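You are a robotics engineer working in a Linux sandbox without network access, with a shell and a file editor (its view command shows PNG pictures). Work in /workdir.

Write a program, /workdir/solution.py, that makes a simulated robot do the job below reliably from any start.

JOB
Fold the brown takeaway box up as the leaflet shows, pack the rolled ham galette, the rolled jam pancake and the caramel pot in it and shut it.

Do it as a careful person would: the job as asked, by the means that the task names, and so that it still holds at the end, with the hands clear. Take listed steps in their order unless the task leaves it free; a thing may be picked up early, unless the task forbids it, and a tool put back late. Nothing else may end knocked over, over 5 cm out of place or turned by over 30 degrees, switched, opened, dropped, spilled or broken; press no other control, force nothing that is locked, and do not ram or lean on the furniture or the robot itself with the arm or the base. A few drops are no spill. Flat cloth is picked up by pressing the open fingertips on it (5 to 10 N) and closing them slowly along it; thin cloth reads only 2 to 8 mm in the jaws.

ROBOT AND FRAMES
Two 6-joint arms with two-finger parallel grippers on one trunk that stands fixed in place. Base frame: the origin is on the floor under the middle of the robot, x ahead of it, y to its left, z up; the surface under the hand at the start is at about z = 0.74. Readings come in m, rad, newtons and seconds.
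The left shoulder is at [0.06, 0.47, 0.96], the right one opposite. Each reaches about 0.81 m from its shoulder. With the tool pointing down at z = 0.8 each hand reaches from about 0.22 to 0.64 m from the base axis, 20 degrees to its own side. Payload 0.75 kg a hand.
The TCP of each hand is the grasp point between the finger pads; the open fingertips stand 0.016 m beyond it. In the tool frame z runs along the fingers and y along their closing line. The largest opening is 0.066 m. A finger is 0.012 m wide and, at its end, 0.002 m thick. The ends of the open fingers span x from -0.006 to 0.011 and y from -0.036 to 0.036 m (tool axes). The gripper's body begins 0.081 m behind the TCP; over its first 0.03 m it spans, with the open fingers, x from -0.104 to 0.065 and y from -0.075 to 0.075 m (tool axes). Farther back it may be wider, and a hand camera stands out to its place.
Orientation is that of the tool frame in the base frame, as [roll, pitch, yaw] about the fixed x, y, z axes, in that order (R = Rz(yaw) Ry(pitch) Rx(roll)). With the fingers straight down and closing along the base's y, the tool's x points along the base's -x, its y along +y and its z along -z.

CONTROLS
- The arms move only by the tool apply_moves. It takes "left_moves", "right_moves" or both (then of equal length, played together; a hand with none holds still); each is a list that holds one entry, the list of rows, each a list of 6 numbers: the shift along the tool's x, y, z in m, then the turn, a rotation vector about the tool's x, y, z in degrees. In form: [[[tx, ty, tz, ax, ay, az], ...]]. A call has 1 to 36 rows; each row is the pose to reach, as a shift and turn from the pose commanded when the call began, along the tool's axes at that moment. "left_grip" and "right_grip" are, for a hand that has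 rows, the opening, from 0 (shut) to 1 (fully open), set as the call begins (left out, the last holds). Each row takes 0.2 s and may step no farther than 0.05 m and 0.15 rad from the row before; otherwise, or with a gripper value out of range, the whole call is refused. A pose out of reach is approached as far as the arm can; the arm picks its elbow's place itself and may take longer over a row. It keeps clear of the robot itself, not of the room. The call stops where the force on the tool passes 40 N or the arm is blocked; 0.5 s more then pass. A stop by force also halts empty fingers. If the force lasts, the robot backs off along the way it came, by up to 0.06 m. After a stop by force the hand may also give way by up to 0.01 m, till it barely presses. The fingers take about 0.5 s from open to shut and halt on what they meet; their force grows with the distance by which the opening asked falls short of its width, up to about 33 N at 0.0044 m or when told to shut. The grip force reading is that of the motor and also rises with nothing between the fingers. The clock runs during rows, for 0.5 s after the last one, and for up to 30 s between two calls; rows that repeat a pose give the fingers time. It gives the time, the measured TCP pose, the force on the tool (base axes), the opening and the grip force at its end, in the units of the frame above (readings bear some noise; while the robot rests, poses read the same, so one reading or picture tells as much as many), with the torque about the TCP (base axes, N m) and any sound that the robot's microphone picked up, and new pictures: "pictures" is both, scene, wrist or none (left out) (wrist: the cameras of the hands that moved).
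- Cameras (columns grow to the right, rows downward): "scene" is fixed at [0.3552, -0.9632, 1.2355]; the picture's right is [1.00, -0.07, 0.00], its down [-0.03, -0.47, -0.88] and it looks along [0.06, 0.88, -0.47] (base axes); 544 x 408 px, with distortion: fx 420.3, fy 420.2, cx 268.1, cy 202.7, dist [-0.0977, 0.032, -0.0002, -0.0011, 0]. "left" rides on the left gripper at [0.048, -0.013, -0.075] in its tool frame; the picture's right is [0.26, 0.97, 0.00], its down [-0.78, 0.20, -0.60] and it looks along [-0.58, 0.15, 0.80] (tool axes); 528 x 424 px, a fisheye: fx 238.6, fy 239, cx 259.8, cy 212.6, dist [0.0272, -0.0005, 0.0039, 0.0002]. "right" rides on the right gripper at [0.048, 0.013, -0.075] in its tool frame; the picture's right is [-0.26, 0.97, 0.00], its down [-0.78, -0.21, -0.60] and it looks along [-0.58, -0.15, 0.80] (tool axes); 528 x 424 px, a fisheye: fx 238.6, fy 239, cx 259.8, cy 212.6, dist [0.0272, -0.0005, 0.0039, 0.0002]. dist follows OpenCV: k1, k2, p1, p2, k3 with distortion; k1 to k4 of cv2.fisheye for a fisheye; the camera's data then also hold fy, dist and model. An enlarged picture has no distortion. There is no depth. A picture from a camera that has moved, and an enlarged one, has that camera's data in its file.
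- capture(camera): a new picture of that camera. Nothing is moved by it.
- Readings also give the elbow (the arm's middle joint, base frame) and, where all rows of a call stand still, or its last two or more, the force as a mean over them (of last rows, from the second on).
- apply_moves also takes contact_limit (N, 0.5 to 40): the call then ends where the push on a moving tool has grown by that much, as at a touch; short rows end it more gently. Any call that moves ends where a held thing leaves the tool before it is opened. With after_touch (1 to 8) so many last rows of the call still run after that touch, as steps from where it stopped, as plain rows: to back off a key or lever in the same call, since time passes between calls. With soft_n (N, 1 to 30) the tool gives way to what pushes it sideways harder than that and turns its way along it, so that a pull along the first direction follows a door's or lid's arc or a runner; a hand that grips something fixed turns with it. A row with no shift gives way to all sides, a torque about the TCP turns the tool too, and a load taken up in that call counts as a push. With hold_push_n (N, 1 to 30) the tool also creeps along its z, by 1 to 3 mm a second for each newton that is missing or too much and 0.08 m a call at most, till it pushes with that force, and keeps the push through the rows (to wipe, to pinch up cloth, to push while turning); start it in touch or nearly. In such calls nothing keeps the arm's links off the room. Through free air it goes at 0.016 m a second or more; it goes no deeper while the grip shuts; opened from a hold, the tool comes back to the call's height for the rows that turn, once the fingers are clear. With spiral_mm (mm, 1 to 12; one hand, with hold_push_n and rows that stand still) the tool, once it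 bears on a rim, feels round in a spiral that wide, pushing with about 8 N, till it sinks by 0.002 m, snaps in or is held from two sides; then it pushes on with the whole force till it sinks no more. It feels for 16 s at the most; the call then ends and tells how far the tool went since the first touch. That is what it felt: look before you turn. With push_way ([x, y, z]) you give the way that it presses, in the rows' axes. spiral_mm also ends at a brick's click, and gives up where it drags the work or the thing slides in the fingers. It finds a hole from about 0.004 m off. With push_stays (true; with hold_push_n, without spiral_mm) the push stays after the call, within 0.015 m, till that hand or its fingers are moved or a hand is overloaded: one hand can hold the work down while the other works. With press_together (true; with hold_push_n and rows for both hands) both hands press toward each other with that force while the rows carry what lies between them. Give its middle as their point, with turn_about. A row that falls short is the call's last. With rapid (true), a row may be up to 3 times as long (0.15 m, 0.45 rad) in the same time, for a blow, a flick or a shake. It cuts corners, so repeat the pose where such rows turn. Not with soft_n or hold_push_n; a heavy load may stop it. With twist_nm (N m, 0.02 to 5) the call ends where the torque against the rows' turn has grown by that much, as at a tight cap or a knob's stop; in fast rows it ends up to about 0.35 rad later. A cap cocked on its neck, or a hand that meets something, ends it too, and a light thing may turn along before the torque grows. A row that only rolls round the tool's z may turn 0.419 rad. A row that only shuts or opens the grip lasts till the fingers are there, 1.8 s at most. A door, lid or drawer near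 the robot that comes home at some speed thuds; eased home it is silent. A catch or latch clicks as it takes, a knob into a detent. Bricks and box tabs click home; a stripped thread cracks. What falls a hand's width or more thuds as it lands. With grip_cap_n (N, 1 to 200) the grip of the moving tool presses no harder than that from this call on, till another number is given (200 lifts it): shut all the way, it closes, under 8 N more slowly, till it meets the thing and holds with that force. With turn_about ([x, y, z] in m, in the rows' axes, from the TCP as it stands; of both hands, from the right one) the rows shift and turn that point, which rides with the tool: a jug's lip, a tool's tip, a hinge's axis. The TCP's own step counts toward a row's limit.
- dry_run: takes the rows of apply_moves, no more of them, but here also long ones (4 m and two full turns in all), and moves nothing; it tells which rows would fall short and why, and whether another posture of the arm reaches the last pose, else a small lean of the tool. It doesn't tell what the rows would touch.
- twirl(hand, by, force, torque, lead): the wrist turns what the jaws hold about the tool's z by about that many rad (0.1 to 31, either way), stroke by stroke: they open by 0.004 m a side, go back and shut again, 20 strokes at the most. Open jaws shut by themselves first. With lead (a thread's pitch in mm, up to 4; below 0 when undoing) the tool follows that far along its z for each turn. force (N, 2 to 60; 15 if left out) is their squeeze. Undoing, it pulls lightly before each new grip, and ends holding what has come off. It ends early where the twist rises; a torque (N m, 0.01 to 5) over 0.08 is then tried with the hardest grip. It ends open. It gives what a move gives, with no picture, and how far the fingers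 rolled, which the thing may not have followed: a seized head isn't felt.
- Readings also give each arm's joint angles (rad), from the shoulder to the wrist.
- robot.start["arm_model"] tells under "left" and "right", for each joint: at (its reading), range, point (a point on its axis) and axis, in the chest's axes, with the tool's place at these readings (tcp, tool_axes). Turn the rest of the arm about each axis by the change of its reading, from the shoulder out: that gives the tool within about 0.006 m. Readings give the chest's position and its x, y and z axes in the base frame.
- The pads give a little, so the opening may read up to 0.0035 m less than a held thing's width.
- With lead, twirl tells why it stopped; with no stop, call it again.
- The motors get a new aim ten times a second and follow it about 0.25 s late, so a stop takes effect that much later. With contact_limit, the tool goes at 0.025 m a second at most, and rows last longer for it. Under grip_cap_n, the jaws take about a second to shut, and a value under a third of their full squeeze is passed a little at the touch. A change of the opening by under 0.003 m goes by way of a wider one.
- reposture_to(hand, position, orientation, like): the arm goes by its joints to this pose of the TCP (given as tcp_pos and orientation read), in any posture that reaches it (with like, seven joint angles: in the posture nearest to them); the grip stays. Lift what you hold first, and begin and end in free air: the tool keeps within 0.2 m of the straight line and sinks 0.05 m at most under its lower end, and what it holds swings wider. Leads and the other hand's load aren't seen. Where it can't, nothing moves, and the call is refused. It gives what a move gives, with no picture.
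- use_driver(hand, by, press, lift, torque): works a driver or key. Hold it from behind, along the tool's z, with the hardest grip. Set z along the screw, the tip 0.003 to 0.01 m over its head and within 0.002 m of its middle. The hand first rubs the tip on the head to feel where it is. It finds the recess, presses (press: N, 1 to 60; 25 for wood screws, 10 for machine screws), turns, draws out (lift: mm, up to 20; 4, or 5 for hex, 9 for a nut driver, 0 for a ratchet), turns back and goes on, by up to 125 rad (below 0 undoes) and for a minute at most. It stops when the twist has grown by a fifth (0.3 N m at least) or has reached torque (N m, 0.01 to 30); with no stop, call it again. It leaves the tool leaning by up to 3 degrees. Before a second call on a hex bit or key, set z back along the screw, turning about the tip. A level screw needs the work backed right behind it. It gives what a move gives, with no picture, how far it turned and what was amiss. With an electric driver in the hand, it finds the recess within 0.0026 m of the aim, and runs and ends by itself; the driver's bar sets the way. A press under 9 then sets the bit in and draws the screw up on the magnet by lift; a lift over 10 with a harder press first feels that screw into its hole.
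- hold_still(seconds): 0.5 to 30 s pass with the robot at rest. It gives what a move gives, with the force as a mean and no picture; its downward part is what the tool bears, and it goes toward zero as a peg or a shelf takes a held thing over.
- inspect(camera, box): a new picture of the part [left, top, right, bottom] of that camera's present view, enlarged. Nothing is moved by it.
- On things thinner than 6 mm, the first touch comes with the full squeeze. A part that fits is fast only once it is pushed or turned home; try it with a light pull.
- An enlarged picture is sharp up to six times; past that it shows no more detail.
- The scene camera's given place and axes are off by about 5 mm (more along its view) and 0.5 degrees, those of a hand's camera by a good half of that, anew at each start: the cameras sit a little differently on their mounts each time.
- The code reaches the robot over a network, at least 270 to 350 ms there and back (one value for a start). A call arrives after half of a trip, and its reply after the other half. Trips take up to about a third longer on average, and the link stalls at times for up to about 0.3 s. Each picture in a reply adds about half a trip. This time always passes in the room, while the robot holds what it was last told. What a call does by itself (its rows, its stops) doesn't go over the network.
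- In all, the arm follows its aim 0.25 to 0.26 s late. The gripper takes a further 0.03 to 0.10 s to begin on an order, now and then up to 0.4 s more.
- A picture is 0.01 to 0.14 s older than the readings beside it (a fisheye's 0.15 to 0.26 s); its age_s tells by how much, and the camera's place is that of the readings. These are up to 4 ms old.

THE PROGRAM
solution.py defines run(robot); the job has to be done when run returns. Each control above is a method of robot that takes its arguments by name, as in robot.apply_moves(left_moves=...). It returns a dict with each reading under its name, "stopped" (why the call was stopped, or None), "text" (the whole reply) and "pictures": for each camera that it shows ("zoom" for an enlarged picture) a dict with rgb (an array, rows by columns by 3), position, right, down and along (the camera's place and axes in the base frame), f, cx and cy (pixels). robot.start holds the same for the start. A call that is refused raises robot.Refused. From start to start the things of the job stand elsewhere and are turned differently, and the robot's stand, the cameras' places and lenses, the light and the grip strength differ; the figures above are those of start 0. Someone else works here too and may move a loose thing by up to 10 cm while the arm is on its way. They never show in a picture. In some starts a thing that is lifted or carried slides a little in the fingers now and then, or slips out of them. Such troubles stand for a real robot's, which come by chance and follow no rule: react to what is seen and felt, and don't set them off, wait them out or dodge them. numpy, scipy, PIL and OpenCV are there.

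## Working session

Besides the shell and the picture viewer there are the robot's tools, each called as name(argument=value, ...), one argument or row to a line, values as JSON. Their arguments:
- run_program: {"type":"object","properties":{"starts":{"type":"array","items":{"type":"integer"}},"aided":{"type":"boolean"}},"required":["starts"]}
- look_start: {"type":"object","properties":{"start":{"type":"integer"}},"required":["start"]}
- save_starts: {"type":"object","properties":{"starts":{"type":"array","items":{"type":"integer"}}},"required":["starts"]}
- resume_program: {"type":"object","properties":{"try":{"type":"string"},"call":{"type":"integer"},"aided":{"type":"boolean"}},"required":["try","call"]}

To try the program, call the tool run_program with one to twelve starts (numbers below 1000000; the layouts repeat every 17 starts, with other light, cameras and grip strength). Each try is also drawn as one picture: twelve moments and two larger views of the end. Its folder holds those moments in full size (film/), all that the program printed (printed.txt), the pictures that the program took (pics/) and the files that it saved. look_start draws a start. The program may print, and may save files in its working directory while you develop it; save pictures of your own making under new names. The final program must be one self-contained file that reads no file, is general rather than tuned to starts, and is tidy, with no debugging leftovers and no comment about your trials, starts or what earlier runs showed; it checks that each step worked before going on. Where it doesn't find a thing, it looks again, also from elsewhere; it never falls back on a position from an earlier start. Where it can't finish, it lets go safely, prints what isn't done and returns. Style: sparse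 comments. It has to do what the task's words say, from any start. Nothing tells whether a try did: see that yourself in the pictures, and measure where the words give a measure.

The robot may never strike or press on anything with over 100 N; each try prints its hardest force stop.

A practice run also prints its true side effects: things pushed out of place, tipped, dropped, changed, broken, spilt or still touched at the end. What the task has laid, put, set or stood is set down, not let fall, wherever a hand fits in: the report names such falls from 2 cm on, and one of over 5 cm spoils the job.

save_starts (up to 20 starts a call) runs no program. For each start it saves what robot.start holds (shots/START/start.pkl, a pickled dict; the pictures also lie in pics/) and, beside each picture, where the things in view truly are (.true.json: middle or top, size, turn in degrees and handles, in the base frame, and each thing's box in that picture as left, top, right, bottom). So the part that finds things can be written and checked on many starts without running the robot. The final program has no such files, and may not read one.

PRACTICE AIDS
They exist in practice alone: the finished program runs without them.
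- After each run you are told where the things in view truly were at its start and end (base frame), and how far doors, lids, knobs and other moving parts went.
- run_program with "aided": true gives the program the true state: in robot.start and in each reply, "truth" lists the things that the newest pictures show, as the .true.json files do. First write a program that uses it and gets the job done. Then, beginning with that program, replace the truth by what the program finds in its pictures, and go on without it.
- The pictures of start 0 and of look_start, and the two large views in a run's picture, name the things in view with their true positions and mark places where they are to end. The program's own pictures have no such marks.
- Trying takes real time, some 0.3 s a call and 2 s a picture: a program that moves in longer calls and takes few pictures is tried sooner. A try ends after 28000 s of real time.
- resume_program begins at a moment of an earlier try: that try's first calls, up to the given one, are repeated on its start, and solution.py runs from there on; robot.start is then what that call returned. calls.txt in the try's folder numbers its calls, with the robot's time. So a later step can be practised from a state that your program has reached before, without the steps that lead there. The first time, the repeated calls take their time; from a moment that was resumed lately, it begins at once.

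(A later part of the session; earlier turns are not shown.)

```bash
cd /workdir && cat core.py watch.py
```

```text
import re
from contextlib import suppress
from itertools import count, islice, product

import cv2
import numpy as np
from scipy.optimize import least_squares
from scipy.spatial import KDTree
from scipy.spatial.transform import Rotation

HANDS = ("left", "right")
UP = np.array([0.0, 0.0, 1.0])
OPENING = 0.066
TIP = np.array([0.0025, 0.0, 0.016])
STIFFNESS = np.array([350.0, 250.0, 250.0, 80.0, 110.0, 30.0])


class Failed(Exception):
    pass


class Stopped(Failed):
    pass


def unit(v):
    v = np.asarray(v, float)
    return v / np.linalg.norm(v)


def rot(v):
    return cv2.Rodrigues(np.asarray(v, float))[0]


def log(R):
    return Rotation.from_matrix(R).as_rotvec()


def rx(a):
    c, s = np.cos(a), np.sin(a)
    return np.array([[1, 0, 0], [0, c, -s], [0, s, c]])


def ry(a):
    c, s = np.cos(a), np.sin(a)
    return np.array([[c, 0, s], [0, 1, 0], [-s, 0, c]])


def rz(a):
    c, s = np.cos(a), np.sin(a)
    return np.array([[c, -s, 0], [s, c, 0], [0, 0, 1]])


def frame(z, y):
    z = unit(z)
    y = unit(y - z * (z @ y))
    return np.column_stack([np.cross(y, z), y, z])


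def read_pose(reply, hand):
    R = Rotation.from_euler("xyz", reply[hand + "_orientation"]).as_matrix()
    return np.array(reply[hand + "_tcp_pos"], float), R


def hand_balls():
    """Spheres (tool frame) that cover the gripper's body, its cameras and the wrist."""
    balls = [(x, y, -93, 14) for x in (-8, 8) for y in range(-63, 64, 18)]
    balls += [(0, 0, z, 36) for z in range(-125, -215, -25)]
    balls += [(50, y, -82, 18) for y in (-12, 12)]
    balls += [(x, y, -115, 22) for x in (-45, -68, -90) for y in (-6, 6)]
    return np.array(balls) / 1000


def finger_balls():
    """Spheres that cover the finger on the tool's +y, from its pad outward."""
    balls = []
    for back in (6, 14, 24, 36, 50, 66, 82):
        r = min(1.5 + 0.47 * back, 26) / 2
        half = min(5.5 + 0.34 * back, 27)
        balls += [(x + 2.5 * (back < 40), r, 16 - back, r) for x in (r - half, 0, half - r)]
    return np.array(balls) / 1000


BODY, FINGER = hand_balls(), finger_balls()


class Arm:
    """Kinematics, calibration and servo state of one arm."""

    def __init__(self, start, hand):
        model = start["arm_model"][hand]
        P = np.array(model["point"])
        self.hand = hand
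        self.shoulder = P[1] + np.round(start["chest position"], 3)
        self.upper = np.linalg.norm(P[3] - P[1])
        self.fore = np.linalg.norm(P[5] - P[3])
        self.tool = np.linalg.norm(model["tcp"] - P[5])
        out = unit((P[5] - P[1]) * [1, 1, 0])
        self.limits = np.delete(model["range"], 2, 0)
        self.bend = np.arctan2((P[3] - P[1]) @ out, (P[3] - P[1])[2]) - model["at"][1]
        # joint zeros (6), camera mount (6), arm base (6)
        self.cal = np.zeros(18)
        self.bias = np.zeros(6)
        self.grey = None
        self.width = start[hand + "_gripper_width"]
        self.q = self.ik(*read_pose(start, hand))
        self.stay()

    def stay(self):
        self.aim, self.way = self.q, np.zeros(6)
        self.order(self.q, np.zeros(3))

    def chain(self, q):
        A = rz(q[0])
        elbow = self.shoulder + A @ ry(q[1] + self.bend)[:, 2] * self.upper
        F = A @ ry(q[1] + q[2])
        wrist = elbow + F[:, 2] * self.fore
        R = F @ rz(q[3]) @ ry(q[4]) @ rz(q[5])
        return wrist + R[:, 2] * self.tool, R, elbow, wrist

    def ik(self, p, R):
        a, b = self.upper, self.fore
        d = p - R[:, 2] * self.tool - self.shoulder
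        drop = np.arccos(d[2] / np.linalg.norm(d))
        L = min(np.linalg.norm(d), a + b - 1e-5)
        upper = drop - np.arccos((a * a + L * L - b * b) / (2 * a * L))
        fore = drop + np.arccos((b * b + L * L - a * a) / (2 * b * L))
        waist = np.arctan2(d[1], d[0])
        M = (rz(waist) @ ry(fore)).T @ R
        return np.array([waist, upper - self.bend, fore - upper + self.bend, np.arctan2(M[1, 2], M[0, 2]),
                         np.arccos(np.clip(M[2, 2], -1, 1)), np.arctan2(M[2, 1], -M[2, 0])])

    def pose(self, q=None, cal=None):
        """Where the TCP truly is at these joint readings."""
        cal = self.cal if cal is None else cal
        p, R = self.chain((self.q if q is None else q) + cal[:6])[:2]
        B = rot(cal[12:15])
        return B @ (p - self.shoulder) + self.shoulder + cal[15:], B @ R

    def tip(self, q=None):
        p, R = self.pose(q)
        return p + R @ TIP

    def solve(self, p, R):
        B = rot(self.cal[12:15]).T
        return self.ik(B @ (p - self.shoulder - self.cal[15:]) + self.shoulder, B @ R) - self.cal[:6]

    def balls(self, q, width):
        p, R = self.pose(q)
        finger = FINGER + [0, width / 2, 0, 0]
        hand = np.vstack([finger, finger * [1, -1, 1, 1], BODY])
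        hand[:, :3] = hand[:, :3] @ R.T + p
        elbow, wrist = self.chain(q + self.cal[:6])[2:]
        return np.vstack([hand, np.column_stack([np.linspace(elbow, wrist, 9), np.full(9, 0.036)])])

    def room(self, q):
        """Least distance of the joints from their limits and from the stretched elbow."""
        return min((q - self.limits[:, 0]).min(), (self.limits[:, 1] - q).min(), q[2] - self.bend - 0.2)

    def lead(self, q, way):
        """How far the command has to run ahead of the joints against friction, sag and the push."""
        p, R, elbow, wrist = self.chain(q)
        out = rz(q[0])[:, 0]
        e, w, t = ((x - self.shoulder) @ out for x in (elbow, wrist, wrist + 0.07 * R[:, 2]))
        load = 9.8 * np.array([0, 0.91 * e + 0.375 * w + 0.75 * t, 0.375 * (w - e) + 0.75 * (t - e), 0, 0, 0])
        friction = np.array([2, 4.2 + 1.45 * load[1], 7.3, 3.5, 3.5, 3.5])
        side = rz(q[0])[:, 1]
        F = rz(q[0]) @ ry(q[1] + q[2])
        axes = np.array([UP, side, side, F[:, 2], F @ rz(q[3])[:, 1], R[:, 2]])
        levers = p + R @ TIP - np.array([self.shoulder, self.shoulder, elbow, wrist, wrist, wrist])
        give = np.cross(axes, levers) @ self.push / STIFFNESS
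        return 1e-3 * (friction * way - 2.8 * load) + self.bias + give

    def order(self, q, push):
        self.way = np.clip(self.way + (q - self.aim) / 0.0015, -1, 1)
        self.aim, self.push = q, push
        self.cmd = self.chain(q + self.lead(q, self.way))[:2]
        return self.cmd


class Hands:
    """Moves both arms along paths of true poses."""

    def __init__(self, robot):
        self.robot = robot
        self.arms = {h: Arm(robot.start, h) for h in HANDS}
        self.reply = robot.start

    def call(self, name, **args):
        reply = getattr(self.robot, name)(**args)
        if "left_tcp_pos" in reply:
            self.reply = reply
            for hand, arm in self.arms.items():
                arm.q = arm.ik(*read_pose(reply, hand))
        return reply

    def anchor(self):
        """Rows are relative to the robot's last command; at the start and after a stop this makes that command known."""
        for hand, arm in self.arms.items():
            angles = Rotation.from_matrix(arm.cmd[1]).as_euler("xyz")
            try:
                for _ in range(3):
                    if not self.call("reposture_to", hand=hand, position=arm.cmd[0].tolist(), orientation=angles.tolist(),
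                                     like=self.reply[hand + "_joint angles"])["stopped"]:
                        break
            except self.robot.Refused:
                arm.cmd = read_pose(self.reply, hand)

    def move(self, paths, step=0.02, turn=0.1, **args):
        """Straight lines through (position, axes[, push]); the hands pass their n-th poses together."""
        paths = {h: p if isinstance(p, list) else [p] for h, p in paths.items()}
        at = {h: (*a.pose(a.aim), a.push) for h, a in self.arms.items()}
        rows = {h: [] for h in paths}
        for i in range(max(map(len, paths.values()))):
            to = {h: (*p[min(i, len(p) - 1)], np.zeros(3))[:3] for h, p in paths.items()}
            legs = {h: (to[h][0] - at[h][0], log(at[h][1].T @ to[h][1]), to[h][2] - at[h][2]) for h in paths}
            n = max((np.linalg.norm(leg, axis=1) / [step, turn, 6.0]).max() for leg in legs.values())
            n = max(1, int(np.ceil(n - 1e-6)))
            for h, (d, w, df) in legs.items():
                p, R, f = at[h]
                rows[h] += [(self.arms[h].solve(p + d * t, R @ rot(w * t)), f + df * t) for t in np.arange(1, n + 1) / n]
            at = to
        return self.play(rows, **args)

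    def swing(self, goals, **args):
        """Straight lines of the fingertips through free air; the wrist turns by its joints."""
        ends = {h: self.arms[h].solve(*g[:2]) for h, g in goals.items()}
        tips = {h: (self.arms[h].tip(self.arms[h].aim), g[0] + g[1] @ TIP) for h, g in goals.items()}
        n = 2 + int(max(max(np.abs(ends[h] - self.arms[h].aim)[[0, 3, 4, 5]].sum() / 0.12,
                            np.linalg.norm(tips[h][1] - tips[h][0]) / 0.03) for h in goals))
        rows = {h: [] for h in goals}
        for h, (a, b) in tips.items():
            arm = self.arms[h]
            for t in np.append(np.arange(1, n) / n, [1 - 0.3 / n, 1]):
                R = arm.pose(arm.aim + (ends[h] - arm.aim) * t)[1]
                rows[h].append((arm.solve(a + (b - a) * t - R @ TIP, R), np.zeros(3)))
        return self.play(rows, free=True, **args)

    def play(self, rows, wait=0, free=False, grip=None, **args):
        length = max(map(len, rows.values())) + wait
        rows = {h: r + [r[-1]] * (length - len(r)) for h, r in rows.items()}
        for h, r in rows.items():
            if min(self.arms[h].room(q) for q, _ in r) < 0:
                raise Stopped(f"the {h} arm does not reach that far")
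        begin = {h: self.arms[h].cmd for h in rows}
        orders = {h: [] for h in rows}
        for i in range(length):
            legs = {}
            for h in rows:
                p0, R0 = self.arms[h].cmd
                p, R = self.arms[h].order(*rows[h][i])
                legs[h] = p0, R0, p - p0, log(R0.T @ R)
            n = 1 + int(max((np.linalg.norm(leg[2:], axis=1) / [0.048, 0.145]).max() for leg in legs.values()))
            for h, (p0, R0, d, w) in legs.items():
                orders[h] += [(p0 + d * t, R0 @ rot(w * t)) for t in np.arange(1, n + 1) / n]
        for h, width in (grip or {}).items():
            self.arms[h].width = width
            args[h + "_grip"] = float(np.clip(width / OPENING, 0, 1))
        reply = self.send(begin, orders, **args)
        if free:
            for h in rows:
                arm = self.arms[h]
                arm.bias += 0.6 * np.clip(arm.aim - arm.q, -0.012, 0.012)
        return reply

    def send(self, begin, orders, carrying=False, pictures=None, **args):
        """Card that leaves the fingers while it is folded is no reason to stop, unless it was being carried."""
        for calls in count():
            request = dict(args)
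            left = max(map(len, orders.values()))
            if pictures and left <= 36:
                request["pictures"] = pictures
            for h, (p0, R0) in begin.items():
                request[h + "_moves"] = [[np.append(R0.T @ (p - p0), np.degrees(log(R0.T @ R))).tolist()
                                          for p, R in orders[h][:36]]]
            reply = self.call("apply_moves", **request)
            stop, done = reply["stopped"], min(left, 36)
            if "out of reach" in reply["text"] or stop and ("held thing" not in stop or carrying or calls > 12):
                for h in orders:
                    self.arms[h].stay()
                self.anchor()
                raise Stopped(stop or "a pose was out of reach")
            if stop and (row := re.search(r"row (\d+)", stop)):
                done = max(int(row[1]) - 1, 1)
            for h in orders:
                self.arms[h].cmd = orders[h][done - 1]
            if stop:
                self.anchor()
                done -= 1
            if done == left:
                return reply
            begin = {h: self.arms[h].cmd for h in orders}
            orders = {h: rows[done:] for h, rows in orders.items()}

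    def width(self, hand):
        return self.reply[hand + "_gripper_width"]


def tool(jaws, lean_u=0.0, lean_v=0.0):
    """Fingers down and closing along the bearing `jaws`; the wrist leans toward +u and +v (degrees)."""
    upright = frame(-UP, rz(rad(jaws))[:, 0])
    a, b = ry(rad(lean_u)), rx(-rad(lean_v))
    return (a @ b if abs(upright[0, 1]) > 0.7 else b @ a) @ upright


def finger(R, toward, width=OPENING):
    """The fingertip that lies on the given side, in the tool frame."""
    return TIP + [0, np.sign(R[:, 1] @ toward) * width / 2, 0]


def along_chain(start, way, lengths, angles):
    """End point and outward normal of panels that hinge one on the other."""
    p, total = np.array(start, float), 0.0
    for length, angle in zip(lengths, angles):
        total += rad(angle)
        p = p + length * (way * np.cos(total) + UP * np.sin(total))
    return p, way * np.sin(total) - UP * np.cos(total)


# Jaw bearing, leans (degrees), shift and height (mm) of the left and the right hand for each calibration picture.
POSTURES = [
    ((90, 10, 0, -30, 0, 210), (90, 10, 0, -30, 0, 210)),
    ((150, 0, 0, -10, 20, 190), (90, 0, 35, -50, -80, 110)),
    ((110, -15, 30, -50, -20, 110), (60, -15, 0, -40, -30, 130)),
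    ((90, 10, 62, -50, -30, 120), (90, 10, -55, -50, 20, 120)),
    ((45, 15, 20, -30, 0, 140), (135, -15, -20, -30, 0, 140)),
    ((0, 0, 38, 20, -40, 90), (180, 0, -28, 0, 20, 90)),
    ((0, -25, 5, 20, 20, 130), (180, 30, 0, -40, -20, 100)),
    ((0, 10, -15, -30, 110, 170), (180, -30, 0, 30, -20, 100)),
    ((-50, 0, 10, 0, 40, 150), (225, 0, -10, 10, -20, 140)),
    ((-90, -20, 20, 50, 20, 160), (270, 0, -45, 30, 0, 110)),
]


class Watcher(Hands):
    """Keeps track of the box."""

    def __init__(self, robot):
        super().__init__(robot)
        self.shape = np.zeros(5 + len(PANELS))
        self.locked = []

    @property
    def box(self):
        return self.shape[FLAT]

    @box.setter
    def box(self, place):
        self.shape[FLAT] = place

    def at(self, uvz, R, point=TIP, push=(0, 0, 0)):
        """The tool pose that puts a point of the tool at a place of the box frame (mm)."""
        B = rz(self.box[2])
        return np.array([*self.box[:2], TABLE]) + B @ uvz / 1000 - B @ R @ point, B @ R, B @ np.array(push, float)

    def local(self, points):
        return 1000 * (points - self.shape[:3]) @ rz(self.box[2])

    def near(self, place, tolerance):
        return np.linalg.norm((self.box - place) * [1, 1, 0.15]) < tolerance

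    def rise(self, hand, height, **args):
        arm = self.arms[hand]
        p, R = arm.pose(arm.aim)
        self.move({hand: (p + UP * max(TABLE + height / 1000 - arm.tip(arm.aim)[2], 0), R)}, **args)

    def look(self, hand):
        picture = self.call("capture", camera=hand)["pictures"]
        return View(dict(self.reply, pictures=picture), hand, self.arms)

    def calibration_views(self):
        views, places = [], {"left": (0.36, 0.12), "right": (0.36, -0.22)}
        for postures in POSTURES:
            goals = {}
            for h, posture in zip(HANDS, postures):
                R = tool(*posture[:3])
                goals[h] = np.add([*places[h], TABLE], np.divide(posture[3:], 1000)) - R @ TIP, R
            reply = self.swing(goals, grip=dict.fromkeys(HANDS, OPENING), wait=1, pictures="wrist")
            views += [View(reply, h, self.arms) for h in HANDS]
            if len(views) == 2:
                self.shape[:6] = 0.39, -0.15, TABLE, 0, 0, 0
                self.shape = search(views, self.shape, 0.18, 0.21, 72)
                x, y = np.clip(self.box[:2], [0.34, -0.13], [0.39, -0.05])
                places = {"left": (x, y + 0.17), "right": (x, y - 0.16)}
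        return views

    def survey(self):
        """Finds the flat blank and calibrates both arms on it."""
        sigma = np.append(np.repeat([0.03, 0.1], 3), np.zeros(len(PANELS) - 1))
        for _ in range(3):
            views = self.calibration_views()
            for again in (False, True):
                guesses = [self.shape if again else search([view], self.shape, 0.06, 0.06, 12) for view in views]
                pairs = [(view, Fit([view], guess, sigma)) for view, guess in zip(views, guesses)]
                pairs = [(view, fit) for view, fit in pairs if fit.share > 0.75 and fit.hit.sum() > 45]
                if len(pairs) < 8:
                    break
                self.shape, misfit = calibrate(self.arms, *zip(*pairs))
                print("D", self.box, misfit.round(1), [f.hit.sum() for _, f in pairs])
                for view in views:
                    view.p, view.R = view.place()
                agree = [view.arm.hand for (view, _), m in zip(pairs, misfit) if m < 4]
                if again and min(map(agree.count, HANDS)) >= 6:
                    return views
        raise Failed("the flat box was not found")

    def rough_fit(self, views, guess, unsure, loose):
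        """Slides and bends the shape, one number at a time, to where it covers most card."""
        def score(s):
            return coverage(views, s) - 6 * np.abs(s - guess)[6:].sum()

        bends = [(SLOT[name], np.arange(0, 121, 8) - guess[SLOT[name]]) for name in unsure]
        slides = [(0, np.arange(-3, 4) * 0.005), (1, np.arange(-3, 4) * 0.005), (5, np.arange(-3, 4) * 0.035)]
        sways = [(6 + i, np.arange(-3, 4) * 4) for i in np.flatnonzero(loose)]
        shape = guess
        for i, steps in bends + slides + sways + slides:
            shape = max((shape + step * np.eye(len(shape))[i] for step in [0, *steps]), key=score)
        return shape

    def locate(self, *outcomes):
        """Measures the box anew; each outcome gives likely angles of the panels that were just worked on."""
        views, fits = [self.look(h) for h in HANDS], []
        for reach in (0, 0.12):
            for bent in outcomes or [{}]:
                guess = self.shape.copy()
                guess[[SLOT[name] for name in bent]] = list(bent.values())
                loose = (guess[6:] > 5) & [name not in self.locked for name in list(PANELS)[1:]]
                sigma = np.append([0.01, 0.01, 0.0007, 0.003, 0.003, 0.05], np.where(loose, 8, 0.7))
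                if reach:
                    guess = search(views, guess, reach, reach, 30)
                fits.append(Fit(views, self.rough_fit(views, guess, bent if len(outcomes) == 1 else (), loose), sigma))
            fit = max(fits, key=lambda fit: coverage(views, fit.shape) * (2 + fit.share))
            if fit.share > 0.75:
                break
        if fit.share < 0.5:
            raise Stopped("the box is not seen")
        self.shape = fit.shape
        self.shape[2:5] = TABLE, 0, 0
        self.shape[[SLOT[name] for name in self.locked]] = 90
        return fit

    def angle(self, *name):
        return self.shape[SLOT[name if len(name) > 1 else name[0]]]

    def lid_angle(self):
        return self.angle("back") + 0.72 * self.angle("lid")

    def hover(self, hand, pose, width):
        """Goes to a pose above the box, and follows the box if it was moved meanwhile."""
        for _ in range(3):
            before = self.box
            self.swing({hand: pose()}, grip={hand: width}, grip_cap_n=200, wait=1)
            self.locate()
            if self.near(before, 0.006):
                return

    def holds(self, hand):
        return self.arms[hand].width == 0 and self.width(hand) > 0.0008

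    def stand_by(self, *hands, height=0):
        """Takes the hands up and back to where their cameras overlook the box."""
        x, y = np.clip(self.box[:2], [0.33, -0.16], [0.42, 0])
        raised = np.interp(self.lid_angle(), [5, 10, 40, 80], [0, 100, 100, 170])
        places = {"left": ((0, 170, 130 + height), tool(0, 0, 12)),
                  "right": ((0, -170 - 0.3 * raised, 130 + max(raised, height)), tool(180, 0, -10))}
        for h in hands:
            self.rise(h, 75)
        goals = {h: (np.divide(p, 1000) + [x, y, TABLE] - R @ TIP, R) for h, (p, R) in places.items() if h in hands}
        self.swing(goals, grip=dict.fromkeys(hands, OPENING), grip_cap_n=200, wait=1)

    def review(self, *outcomes):
        for height in (0, 90):
            self.stand_by(*(h for h in HANDS if not self.holds(h)), height=height)
            try:
                return self.locate(*outcomes)
            except Stopped:
                self.withdraw()
        raise Failed("the box is not seen")

    def let_go(self, hand, width):
        self.move({hand: self.arms[hand].pose()}, grip={hand: width}, grip_cap_n=200, wait=2)
        self.rise(hand, 75)

    def withdraw(self):
        """Frees both hands, wherever they were stopped."""
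        for h, arm in self.arms.items():
            p, R = arm.pose()
            for back in (0, 0.04, 0.09):
                with suppress(Stopped):
                    self.move({h: (p - back * R[:, 2], R)}, grip={h: min(self.width(h) + 0.01, OPENING)}, grip_cap_n=200, wait=1)
```

run_program(
  starts=[12,6,9,3],
  aided=true,
)

```text
start 12: the program ran to its end; ended at 928 s after 425 calls; force stops 1, the hardest at 40 N; side effects: order galette is still touched; picture: runs/067_start12/film.png
truly, at the start (base frame, m): brown takeaway box middle [0.4, -0.122, 0.741], turned 179.0 degrees; rolled ham galette middle [0.539, 0.119, 0.752], turned 26.0 degrees; brown takeaway box inside top [0.4, -0.124, 0.743], turned 179.0 degrees; rolled jam pancake middle [0.425, 0.163, 0.752], turned -98.0 degrees; caramel pot middle [0.336, 0.225, 0.749], turned 149.0 degrees; brown takeaway box inner wall middle [0.402, 0.048, 0.741], turned to -0.0 degrees (shut 90.0, open 0.0); brown takeaway box wall top middle [0.402, 0.019, 0.741], turned to -0.0 degrees (shut 90.0, open 0.0); brown takeaway box front wall middle [0.401, -0.011, 0.741], turned to -0.0 degrees (shut 90.0, open 0.0); brown takeaway box right front ear middle [0.281, -0.01, 0.741], turned to -0.0 degrees (shut 90.0, open 0.0); brown takeaway box right side middle [0.279, -0.12, 0.741], turned to 0.0 degrees (shut 90.0, open 0.0); brown takeaway box left front ear middle [0.522, -0.014, 0.741], turned to -0.0 degrees (shut 90.0, open 0.0); brown takeaway box right back ear middle [0.278, -0.23, 0.741], turned to 0.0 degrees (shut 90.0, open 0.0); brown takeaway box back wall middle [0.398, -0.233, 0.741], turned to -0.0 degrees (shut 90.0, open 0.0); brown takeaway box right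 lid wing middle [0.287, -0.34, 0.741], turned to 0.0 degrees (shut 90.0, open 0.0); brown takeaway box left side middle [0.52, -0.124, 0.741], turned to 0.0 degrees (shut 90.0, open 0.0); brown takeaway box lid middle [0.397, -0.338, 0.741], turned to 0.0 degrees (shut 90.0, open 0.0)
truly, at the end (base frame, m): brown takeaway box middle [0.367, -0.039, 0.741], turned 178.0 degrees; rolled ham galette middle [0.437, -0.046, 0.755], turned 88.0 degrees; brown takeaway box inside top [0.367, -0.041, 0.743], turned 178.0 degrees; rolled jam pancake middle [0.333, -0.045, 0.755], turned -91.0 degrees; caramel pot middle [0.386, -0.041, 0.752], turned 148.0 degrees; brown takeaway box left side middle [0.46, -0.042, 0.768], turned to 90.4 degrees (shut 90.0, open 0.0); brown takeaway box left front ear middle [0.434, 0.039, 0.768], turned to 89.6 degrees (shut 90.0, open 0.0); brown takeaway box left back ear middle [0.428, -0.124, 0.768], turned to 85.4 degrees (shut 90.0, open 0.0); brown takeaway box inner wall middle [0.369, 0.038, 0.768], turned to 87.7 degrees (shut 90.0, open 0.0); brown takeaway box wall top middle [0.369, 0.042, 0.794], turned to 91.5 degrees (shut 90.0, open 0.0); brown takeaway box front wall middle [0.369, 0.045, 0.768], turned to 89.5 degrees (shut 90.0, open 0.0); brown takeaway box lid flap middle [0.358, -0.302, 0.876], turned to 53.3 degrees (shut 90.0, open 0.0); brown takeaway box back wall middle [0.363, -0.147, 0.754], turned to 27.1 degrees (shut 90.0, open 0.0); brown takeaway box right back ear middle [0.299, -0.12, 0.768], turned to 85.5 degrees (shut 90.0, open 0.0); brown takeaway box right side middle [0.273, -0.036, 0.768], turned to 89.8 degrees (shut 90.0, open 0.0); brown takeaway box lid middle [0.36, -0.236, 0.81], turned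 to 7.1 degrees (shut 90.0, open 0.0)
truly, parts that move: brown takeaway box inner wall turns from 90 (shut) to 0 (open) degrees: -0 at the start, -0 to 109.4 on the way, 87.7 at the end; brown takeaway box wall top turns from 90 (shut) to 0 (open) degrees: -0 at the start, -0 to 96.4 on the way, 91.5 at the end; brown takeaway box front wall turns from 90 (shut) to 0 (open) degrees: -0 at the start, -0 to 90.6 on the way, 89.5 at the end; brown takeaway box right front ear turns from 90 (shut) to 0 (open) degrees: -0 at the start, -0 to 152.8 on the way, 89.6 at the end; brown takeaway box right side turns from 90 (shut) to 0 (open) degrees: 0 at the start, 0 to 131.3 on the way, 89.8 at the end; brown takeaway box left front ear turns from 90 (shut) to 0 (open) degrees: -0 at the start, -3.2 to 134.1 on the way, 89.6 at the end; brown takeaway box right back ear turns from 90 (shut) to 0 (open) degrees: 0 at the start, -2 to 165.2 on the way, 85.5 at the end; brown takeaway box back wall turns from 90 (shut) to 0 (open) degrees: -0 at the start, -0.2 to 80.1 on the way, 27.1 at the end

start 6: the program ran to its end; ended at 1122 s after 493 calls; force stops 0; side effects: none; picture: runs/067_start6/film.png
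truly, at the start (base frame, m): brown takeaway box middle [0.387, -0.067, 0.741], turned -161.0 degrees; rolled ham galette middle [0.697, 0.179, 0.752], turned -130.0 degrees; brown takeaway box inside top [0.387, -0.069, 0.743], turned -161.0 degrees; rolled jam pancake middle [0.376, 0.236, 0.752], turned -68.0 degrees; caramel pot middle [0.525, 0.143, 0.749], turned 11.0 degrees; brown takeaway box right side middle [0.273, -0.107, 0.741], turned to 0.0 degrees (shut 90.0, open 0.0); brown takeaway box front wall middle [0.35, 0.038, 0.741], turned to -0.0 degrees (shut 90.0, open 0.0); brown takeaway box back wall middle [0.423, -0.172, 0.741], turned to -0.0 degrees (shut 90.0, open 0.0); brown takeaway box right front ear middle [0.237, -0.003, 0.741], turned to -0.0 degrees (shut 90.0, open 0.0); brown takeaway box right back ear middle [0.309, -0.211, 0.741], turned to 0.0 degrees (shut 90.0, open 0.0); brown takeaway box wall top middle [0.34, 0.066, 0.741], turned to -0.0 degrees (shut 90.0, open 0.0); brown takeaway box left side middle [0.501, -0.027, 0.741], turned to 0.0 degrees (shut 90.0, open 0.0); brown takeaway box inner wall middle [0.331, 0.094, 0.741], turned to -0.0 degrees (shut 90.0, open 0.0); brown takeaway box left front ear middle [0.464, 0.077, 0.741], turned to -0.0 degrees (shut 90.0, open 0.0); brown takeaway box left back ear middle [0.537, -0.131, 0.741], turned to 0.0 degrees (shut 90.0, open 0.0); brown takeaway box lid middle [0.458, -0.271, 0.741], turned to 0.0 degrees (shut 90.0, open 0.0)
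truly, at the end (base frame, m): brown takeaway box middle [0.372, -0.036, 0.741], turned 178.0 degrees; brown takeaway box wall top middle [0.374, 0.045, 0.795], turned to 89.0 degrees (shut 90.0, open 0.0); brown takeaway box front wall middle [0.375, 0.048, 0.768], turned to 89.5 degrees (shut 90.0, open 0.0); brown takeaway box inner wall middle [0.374, 0.041, 0.769], turned to 90.8 degrees (shut 90.0, open 0.0); brown takeaway box lid middle [0.371, -0.042, 0.791], turned to 92.6 degrees (shut 90.0, open 0.0); brown takeaway box right lid wing middle [0.283, -0.036, 0.771], turned to 93.1 degrees (shut 90.0, open 0.0); brown takeaway box right side middle [0.277, -0.033, 0.768], turned to 89.5 degrees (shut 90.0, open 0.0); brown takeaway box left lid wing middle [0.46, -0.042, 0.771], turned to 93.6 degrees (shut 90.0, open 0.0); brown takeaway box left side middle [0.465, -0.04, 0.768], turned to 91.3 degrees (shut 90.0, open 0.0); brown takeaway box back wall middle [0.369, -0.12, 0.768], turned to 89.8 degrees (shut 90.0, open 0.0); brown takeaway box right back ear middle [0.304, -0.115, 0.768], turned to 89.6 degrees (shut 90.0, open 0.0); box leaflet middle [0.742, -0.185, 0.873], turned -96.0 degrees
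truly, parts that move: brown takeaway box right side turns from 90 (shut) to 0 (open) degrees: 0 at the start, 0 to 129.7 on the way, 89.5 at the end; brown takeaway box front wall turns from 90 (shut) to 0 (open) degrees: -0 at the start, -0 to 90.6 on the way, 89.5 at the end; brown takeaway box back wall turns from 90 (shut) to 0 (open) degrees: -0 at the start, -1 to 90.5 on the way, 89.8 at the end; brown takeaway box right front ear turns from 90 (shut) to 0 (open) degrees: -0 at the start, -0 to 155.7 on the way, 89.6 at the end; brown takeaway box right back ear turns from 90 (shut) to 0 (open) degrees: 0 at the start, -1.5 to 165.1 on the way, 89.6 at the end; brown takeaway box wall top turns from 90 (shut) to 0 (open) degrees: -0 at the start, -0 to 97.1 on the way, 89 at the end; brown takeaway box left side turns from 90 (shut) to 0 (open) degrees: 0 at the start, -0.1 to 136.8 on the way, 91.3 at the end; brown takeaway box inner wall turns from 90 (shut) to 0 (open) degrees: -0 at the start, -0 to 108.9 on the way, 90.8 at the end

start 9: the program ran to its end; ended at 394 s after 197 calls; force stops 0; side effects: none; picture: runs/067_start9/film.png
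truly, at the start (base frame, m): brown takeaway box middle [0.339, -0.051, 0.741], turned 178.0 degrees; rolled ham galette middle [0.557, 0.062, 0.752], turned 164.0 degrees; brown takeaway box inside top [0.339, -0.052, 0.743], turned 178.0 degrees; rolled jam pancake middle [0.38, 0.192, 0.752], turned -14.0 degrees; caramel pot middle [0.304, 0.337, 0.749], turned 57.0 degrees; brown takeaway box right side middle [0.218, -0.047, 0.741], turned to 0.0 degrees (shut 90.0, open 0.0); brown takeaway box back wall middle [0.335, -0.161, 0.741], turned to -0.0 degrees (shut 90.0, open 0.0); brown takeaway box right back ear middle [0.215, -0.157, 0.741], turned to 0.0 degrees (shut 90.0, open 0.0); brown takeaway box front wall middle [0.343, 0.06, 0.741], turned to -0.0 degrees (shut 90.0, open 0.0); brown takeaway box right front ear middle [0.222, 0.063, 0.741], turned to -0.0 degrees (shut 90.0, open 0.0); brown takeaway box wall top middle [0.344, 0.09, 0.741], turned to -0.0 degrees (shut 90.0, open 0.0); brown takeaway box left side middle [0.46, -0.055, 0.741], turned to 0.0 degrees (shut 90.0, open 0.0); brown takeaway box inner wall middle [0.344, 0.119, 0.741], turned to -0.0 degrees (shut 90.0, open 0.0); brown takeaway box left back ear middle [0.456, -0.165, 0.741], turned to 0.0 degrees (shut 90.0, open 0.0); brown takeaway box left front ear middle [0.463, 0.055, 0.741], turned to -0.0 degrees (shut 90.0, open 0.0); brown takeaway box lid middle [0.332, -0.267, 0.741], turned to 0.0 degrees (shut 90.0, open 0.0)
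truly, at the end (base frame, m): brown takeaway box middle [0.397, -0.123, 0.741], turned 174.0 degrees; rolled ham galette middle [0.518, 0.215, 0.752], turned 120.0 degrees; brown takeaway box inside top [0.397, -0.124, 0.743], turned 174.0 degrees; rolled jam pancake middle [0.397, 0.286, 0.752], turned -89.0 degrees; caramel pot middle [0.304, 0.337, 0.749], turned 57.0 degrees; brown takeaway box inner wall middle [0.415, 0.046, 0.742], turned to -0.0 degrees (shut 90.0, open 0.0); brown takeaway box wall top middle [0.412, 0.017, 0.742], turned to 0.0 degrees (shut 90.0, open 0.0); brown takeaway box lid middle [0.373, -0.338, 0.742], turned to -0.0 degrees (shut 90.0, open 0.0); brown takeaway box back wall middle [0.385, -0.233, 0.742], turned to 0.0 degrees (shut 90.0, open 0.0); brown takeaway box left back ear middle [0.488, -0.244, 0.766], turned to -1.0 degrees (shut 90.0, open 0.0); brown takeaway box front wall middle [0.409, -0.013, 0.742], turned to 0.1 degrees (shut 90.0, open 0.0); brown takeaway box left lid wing middle [0.482, -0.353, 0.742], turned to 0.2 degrees (shut 90.0, open 0.0); brown takeaway box left front ear middle [0.512, -0.025, 0.766], turned to -1.0 degrees (shut 90.0, open 0.0); brown takeaway box right front ear middle [0.289, 0.0, 0.742], turned to 0.4 degrees (shut 90.0, open 0.0); brown takeaway box right lid wing middle [0.263, -0.329, 0.742], turned to 0.2 degrees (shut 90.0, open 0.0); brown takeaway box lid flap middle [0.362, -0.438, 0.742], turned to 0.0 degrees (shut 90.0, open 0.0)
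truly, parts that move: brown takeaway box right side turns from 90 (shut) to 0 (open) degrees: 0 at the start, 0 to 0.3 on the way, 0.2 at the end; brown takeaway box back wall turns from 90 (shut) to 0 (open) degrees: -0 at the start, -0.3 to 0.2 on the way, 0 at the end; brown takeaway box right back ear turns from 90 (shut) to 0 (open) degrees: 0 at the start, 0 to 0.9 on the way, 0.7 at the end; brown takeaway box front wall turns from 90 (shut) to 0 (open) degrees: -0 at the start, -0 to 0.4 on the way, 0.1 at the end; brown takeaway box right front ear turns from 90 (shut) to 0 (open) degrees: -0 at the start, -0 to 0.5 on the way, 0.4 at the end; brown takeaway box wall top turns from 90 (shut) to 0 (open) degrees: -0 at the start, -0 to -0 on the way, 0 at the end; brown takeaway box left side turns from 90 (shut) to 0 (open) degrees: 0 at the start, 0 to 136.1 on the way, 70 at the end; brown takeaway box inner wall turns from 90 (shut) to 0 (open) degrees: -0 at the start, -0 to -0 on the way, -0 at the end

start 3: the program ran to its end; ended at 456 s after 227 calls; force stops 1, the hardest at 40 N; side effects: none; picture: runs/067_start3/film.png
truly, at the start (base frame, m): brown takeaway box middle [0.35, -0.248, 0.741], turned 138.0 degrees; rolled ham galette middle [0.489, 0.06, 0.752], turned 113.0 degrees; brown takeaway box inside top [0.348, -0.249, 0.743], turned 138.0 degrees; rolled jam pancake middle [0.266, 0.092, 0.752], turned -5.0 degrees; caramel pot middle [0.335, 0.002, 0.749], turned -179.0 degrees; brown takeaway box left side middle [0.439, -0.329, 0.741], turned to -0.0 degrees (shut 90.0, open 0.0); brown takeaway box left back ear middle [0.365, -0.41, 0.741], turned to 0.0 degrees (shut 90.0, open 0.0); brown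 takeaway box back wall middle [0.275, -0.33, 0.741], turned to -0.0 degrees (shut 90.0, open 0.0); brown takeaway box left front ear middle [0.513, -0.247, 0.741], turned to -0.0 degrees (shut 90.0, open 0.0); brown takeaway box front wall middle [0.424, -0.166, 0.741], turned to -0.0 degrees (shut 90.0, open 0.0); brown takeaway box wall top middle [0.444, -0.144, 0.741], turned to -0.0 degrees (shut 90.0, open 0.0); brown takeaway box left lid wing middle [0.284, -0.485, 0.741], turned to 0.0 degrees (shut 90.0, open 0.0); brown takeaway box right front ear middle [0.334, -0.085, 0.741], turned to -0.0 degrees (shut 90.0, open 0.0); brown takeaway box right side middle [0.26, -0.167, 0.741], turned to 0.0 degrees (shut 90.0, open 0.0); brown takeaway box lid middle [0.204, -0.408, 0.741], turned to -0.0 degrees (shut 90.0, open 0.0); brown takeaway box inner wall middle [0.464, -0.122, 0.741], turned to -0.0 degrees (shut 90.0, open 0.0)
truly, at the end (base frame, m): brown takeaway box middle [0.443, -0.122, 0.742], turned 172.0 degrees; rolled ham galette middle [0.474, 0.15, 0.752], turned 148.0 degrees; brown takeaway box inside top [0.442, -0.123, 0.743], turned 172.0 degrees; rolled jam pancake middle [0.518, 0.226, 0.752], turned -30.0 degrees; caramel pot middle [0.372, 0.12, 0.749], turned -179.0 degrees; brown takeaway box lid middle [0.412, -0.336, 0.741], turned to 0.0 degrees (shut 90.0, open 0.0); brown takeaway box inner wall middle [0.466, 0.047, 0.742], turned to -0.0 degrees (shut 90.0, open 0.0); brown takeaway box wall top middle [0.462, 0.017, 0.742], turned to -0.0 degrees (shut 90.0, open 0.0); brown takeaway box back wall middle [0.427, -0.231, 0.742], turned to -0.0 degrees (shut 90.0, open 0.0); brown takeaway box front wall middle [0.458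, -0.012, 0.742], turned to 0.0 degrees (shut 90.0, open 0.0); brown takeaway box left back ear middle [0.53, -0.245, 0.766], turned to -0.8 degrees (shut 90.0, open 0.0); brown takeaway box right front ear middle [0.339, 0.004, 0.742], turned to 0.3 degrees (shut 90.0, open 0.0); brown takeaway box left lid wing middle [0.521, -0.355, 0.742], turned to 0.2 degrees (shut 90.0, open 0.0); brown takeaway box right lid wing middle [0.303, -0.324, 0.742], turned to 0.2 degrees (shut 90.0, open 0.0); brown takeaway box left front ear middle [0.56, -0.027, 0.766], turned to -0.7 degrees (shut 90.0, open 0.0); brown takeaway box right back ear middle [0.308, -0.214, 0.742], turned to -0.0 degrees (shut 90.0, open 0.0)
truly, parts that move: brown takeaway box left side turns from 90 (shut) to 0 (open) degrees: -0 at the start, -0.1 to 136.5 on the way, 69.8 at the end; brown takeaway box left back ear turns from 90 (shut) to 0 (open) degrees: 0 at the start, -3.2 to 1.2 on the way, -0.8 at the end; brown takeaway box back wall turns from 90 (shut) to 0 (open) degrees: -0 at the start, -0.5 to 0.1 on the way, -0 at the end; brown takeaway box left front ear turns from 90 (shut) to 0 (open) degrees: -0 at the start, -3.3 to 0.1 on the way, -0.7 at the end; brown takeaway box front wall turns from 90 (shut) to 0 (open) degrees: -0 at the start, -0 to 0.3 on the way, 0 at the end; brown takeaway box wall top turns from 90 (shut) to 0 (open) degrees: -0 at the start, -0 to -0 on the way, -0 at the end; brown takeaway box left lid wing turns from 90 (shut) to 0 (open) degrees: 0 at the start, 0 to 0.2 on the way, 0.2 at the end; brown takeaway box right front ear turns from 90 (shut) to 0 (open) degrees: -0 at the start, -0 to 0.5 on the way, 0.3 at the end
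```

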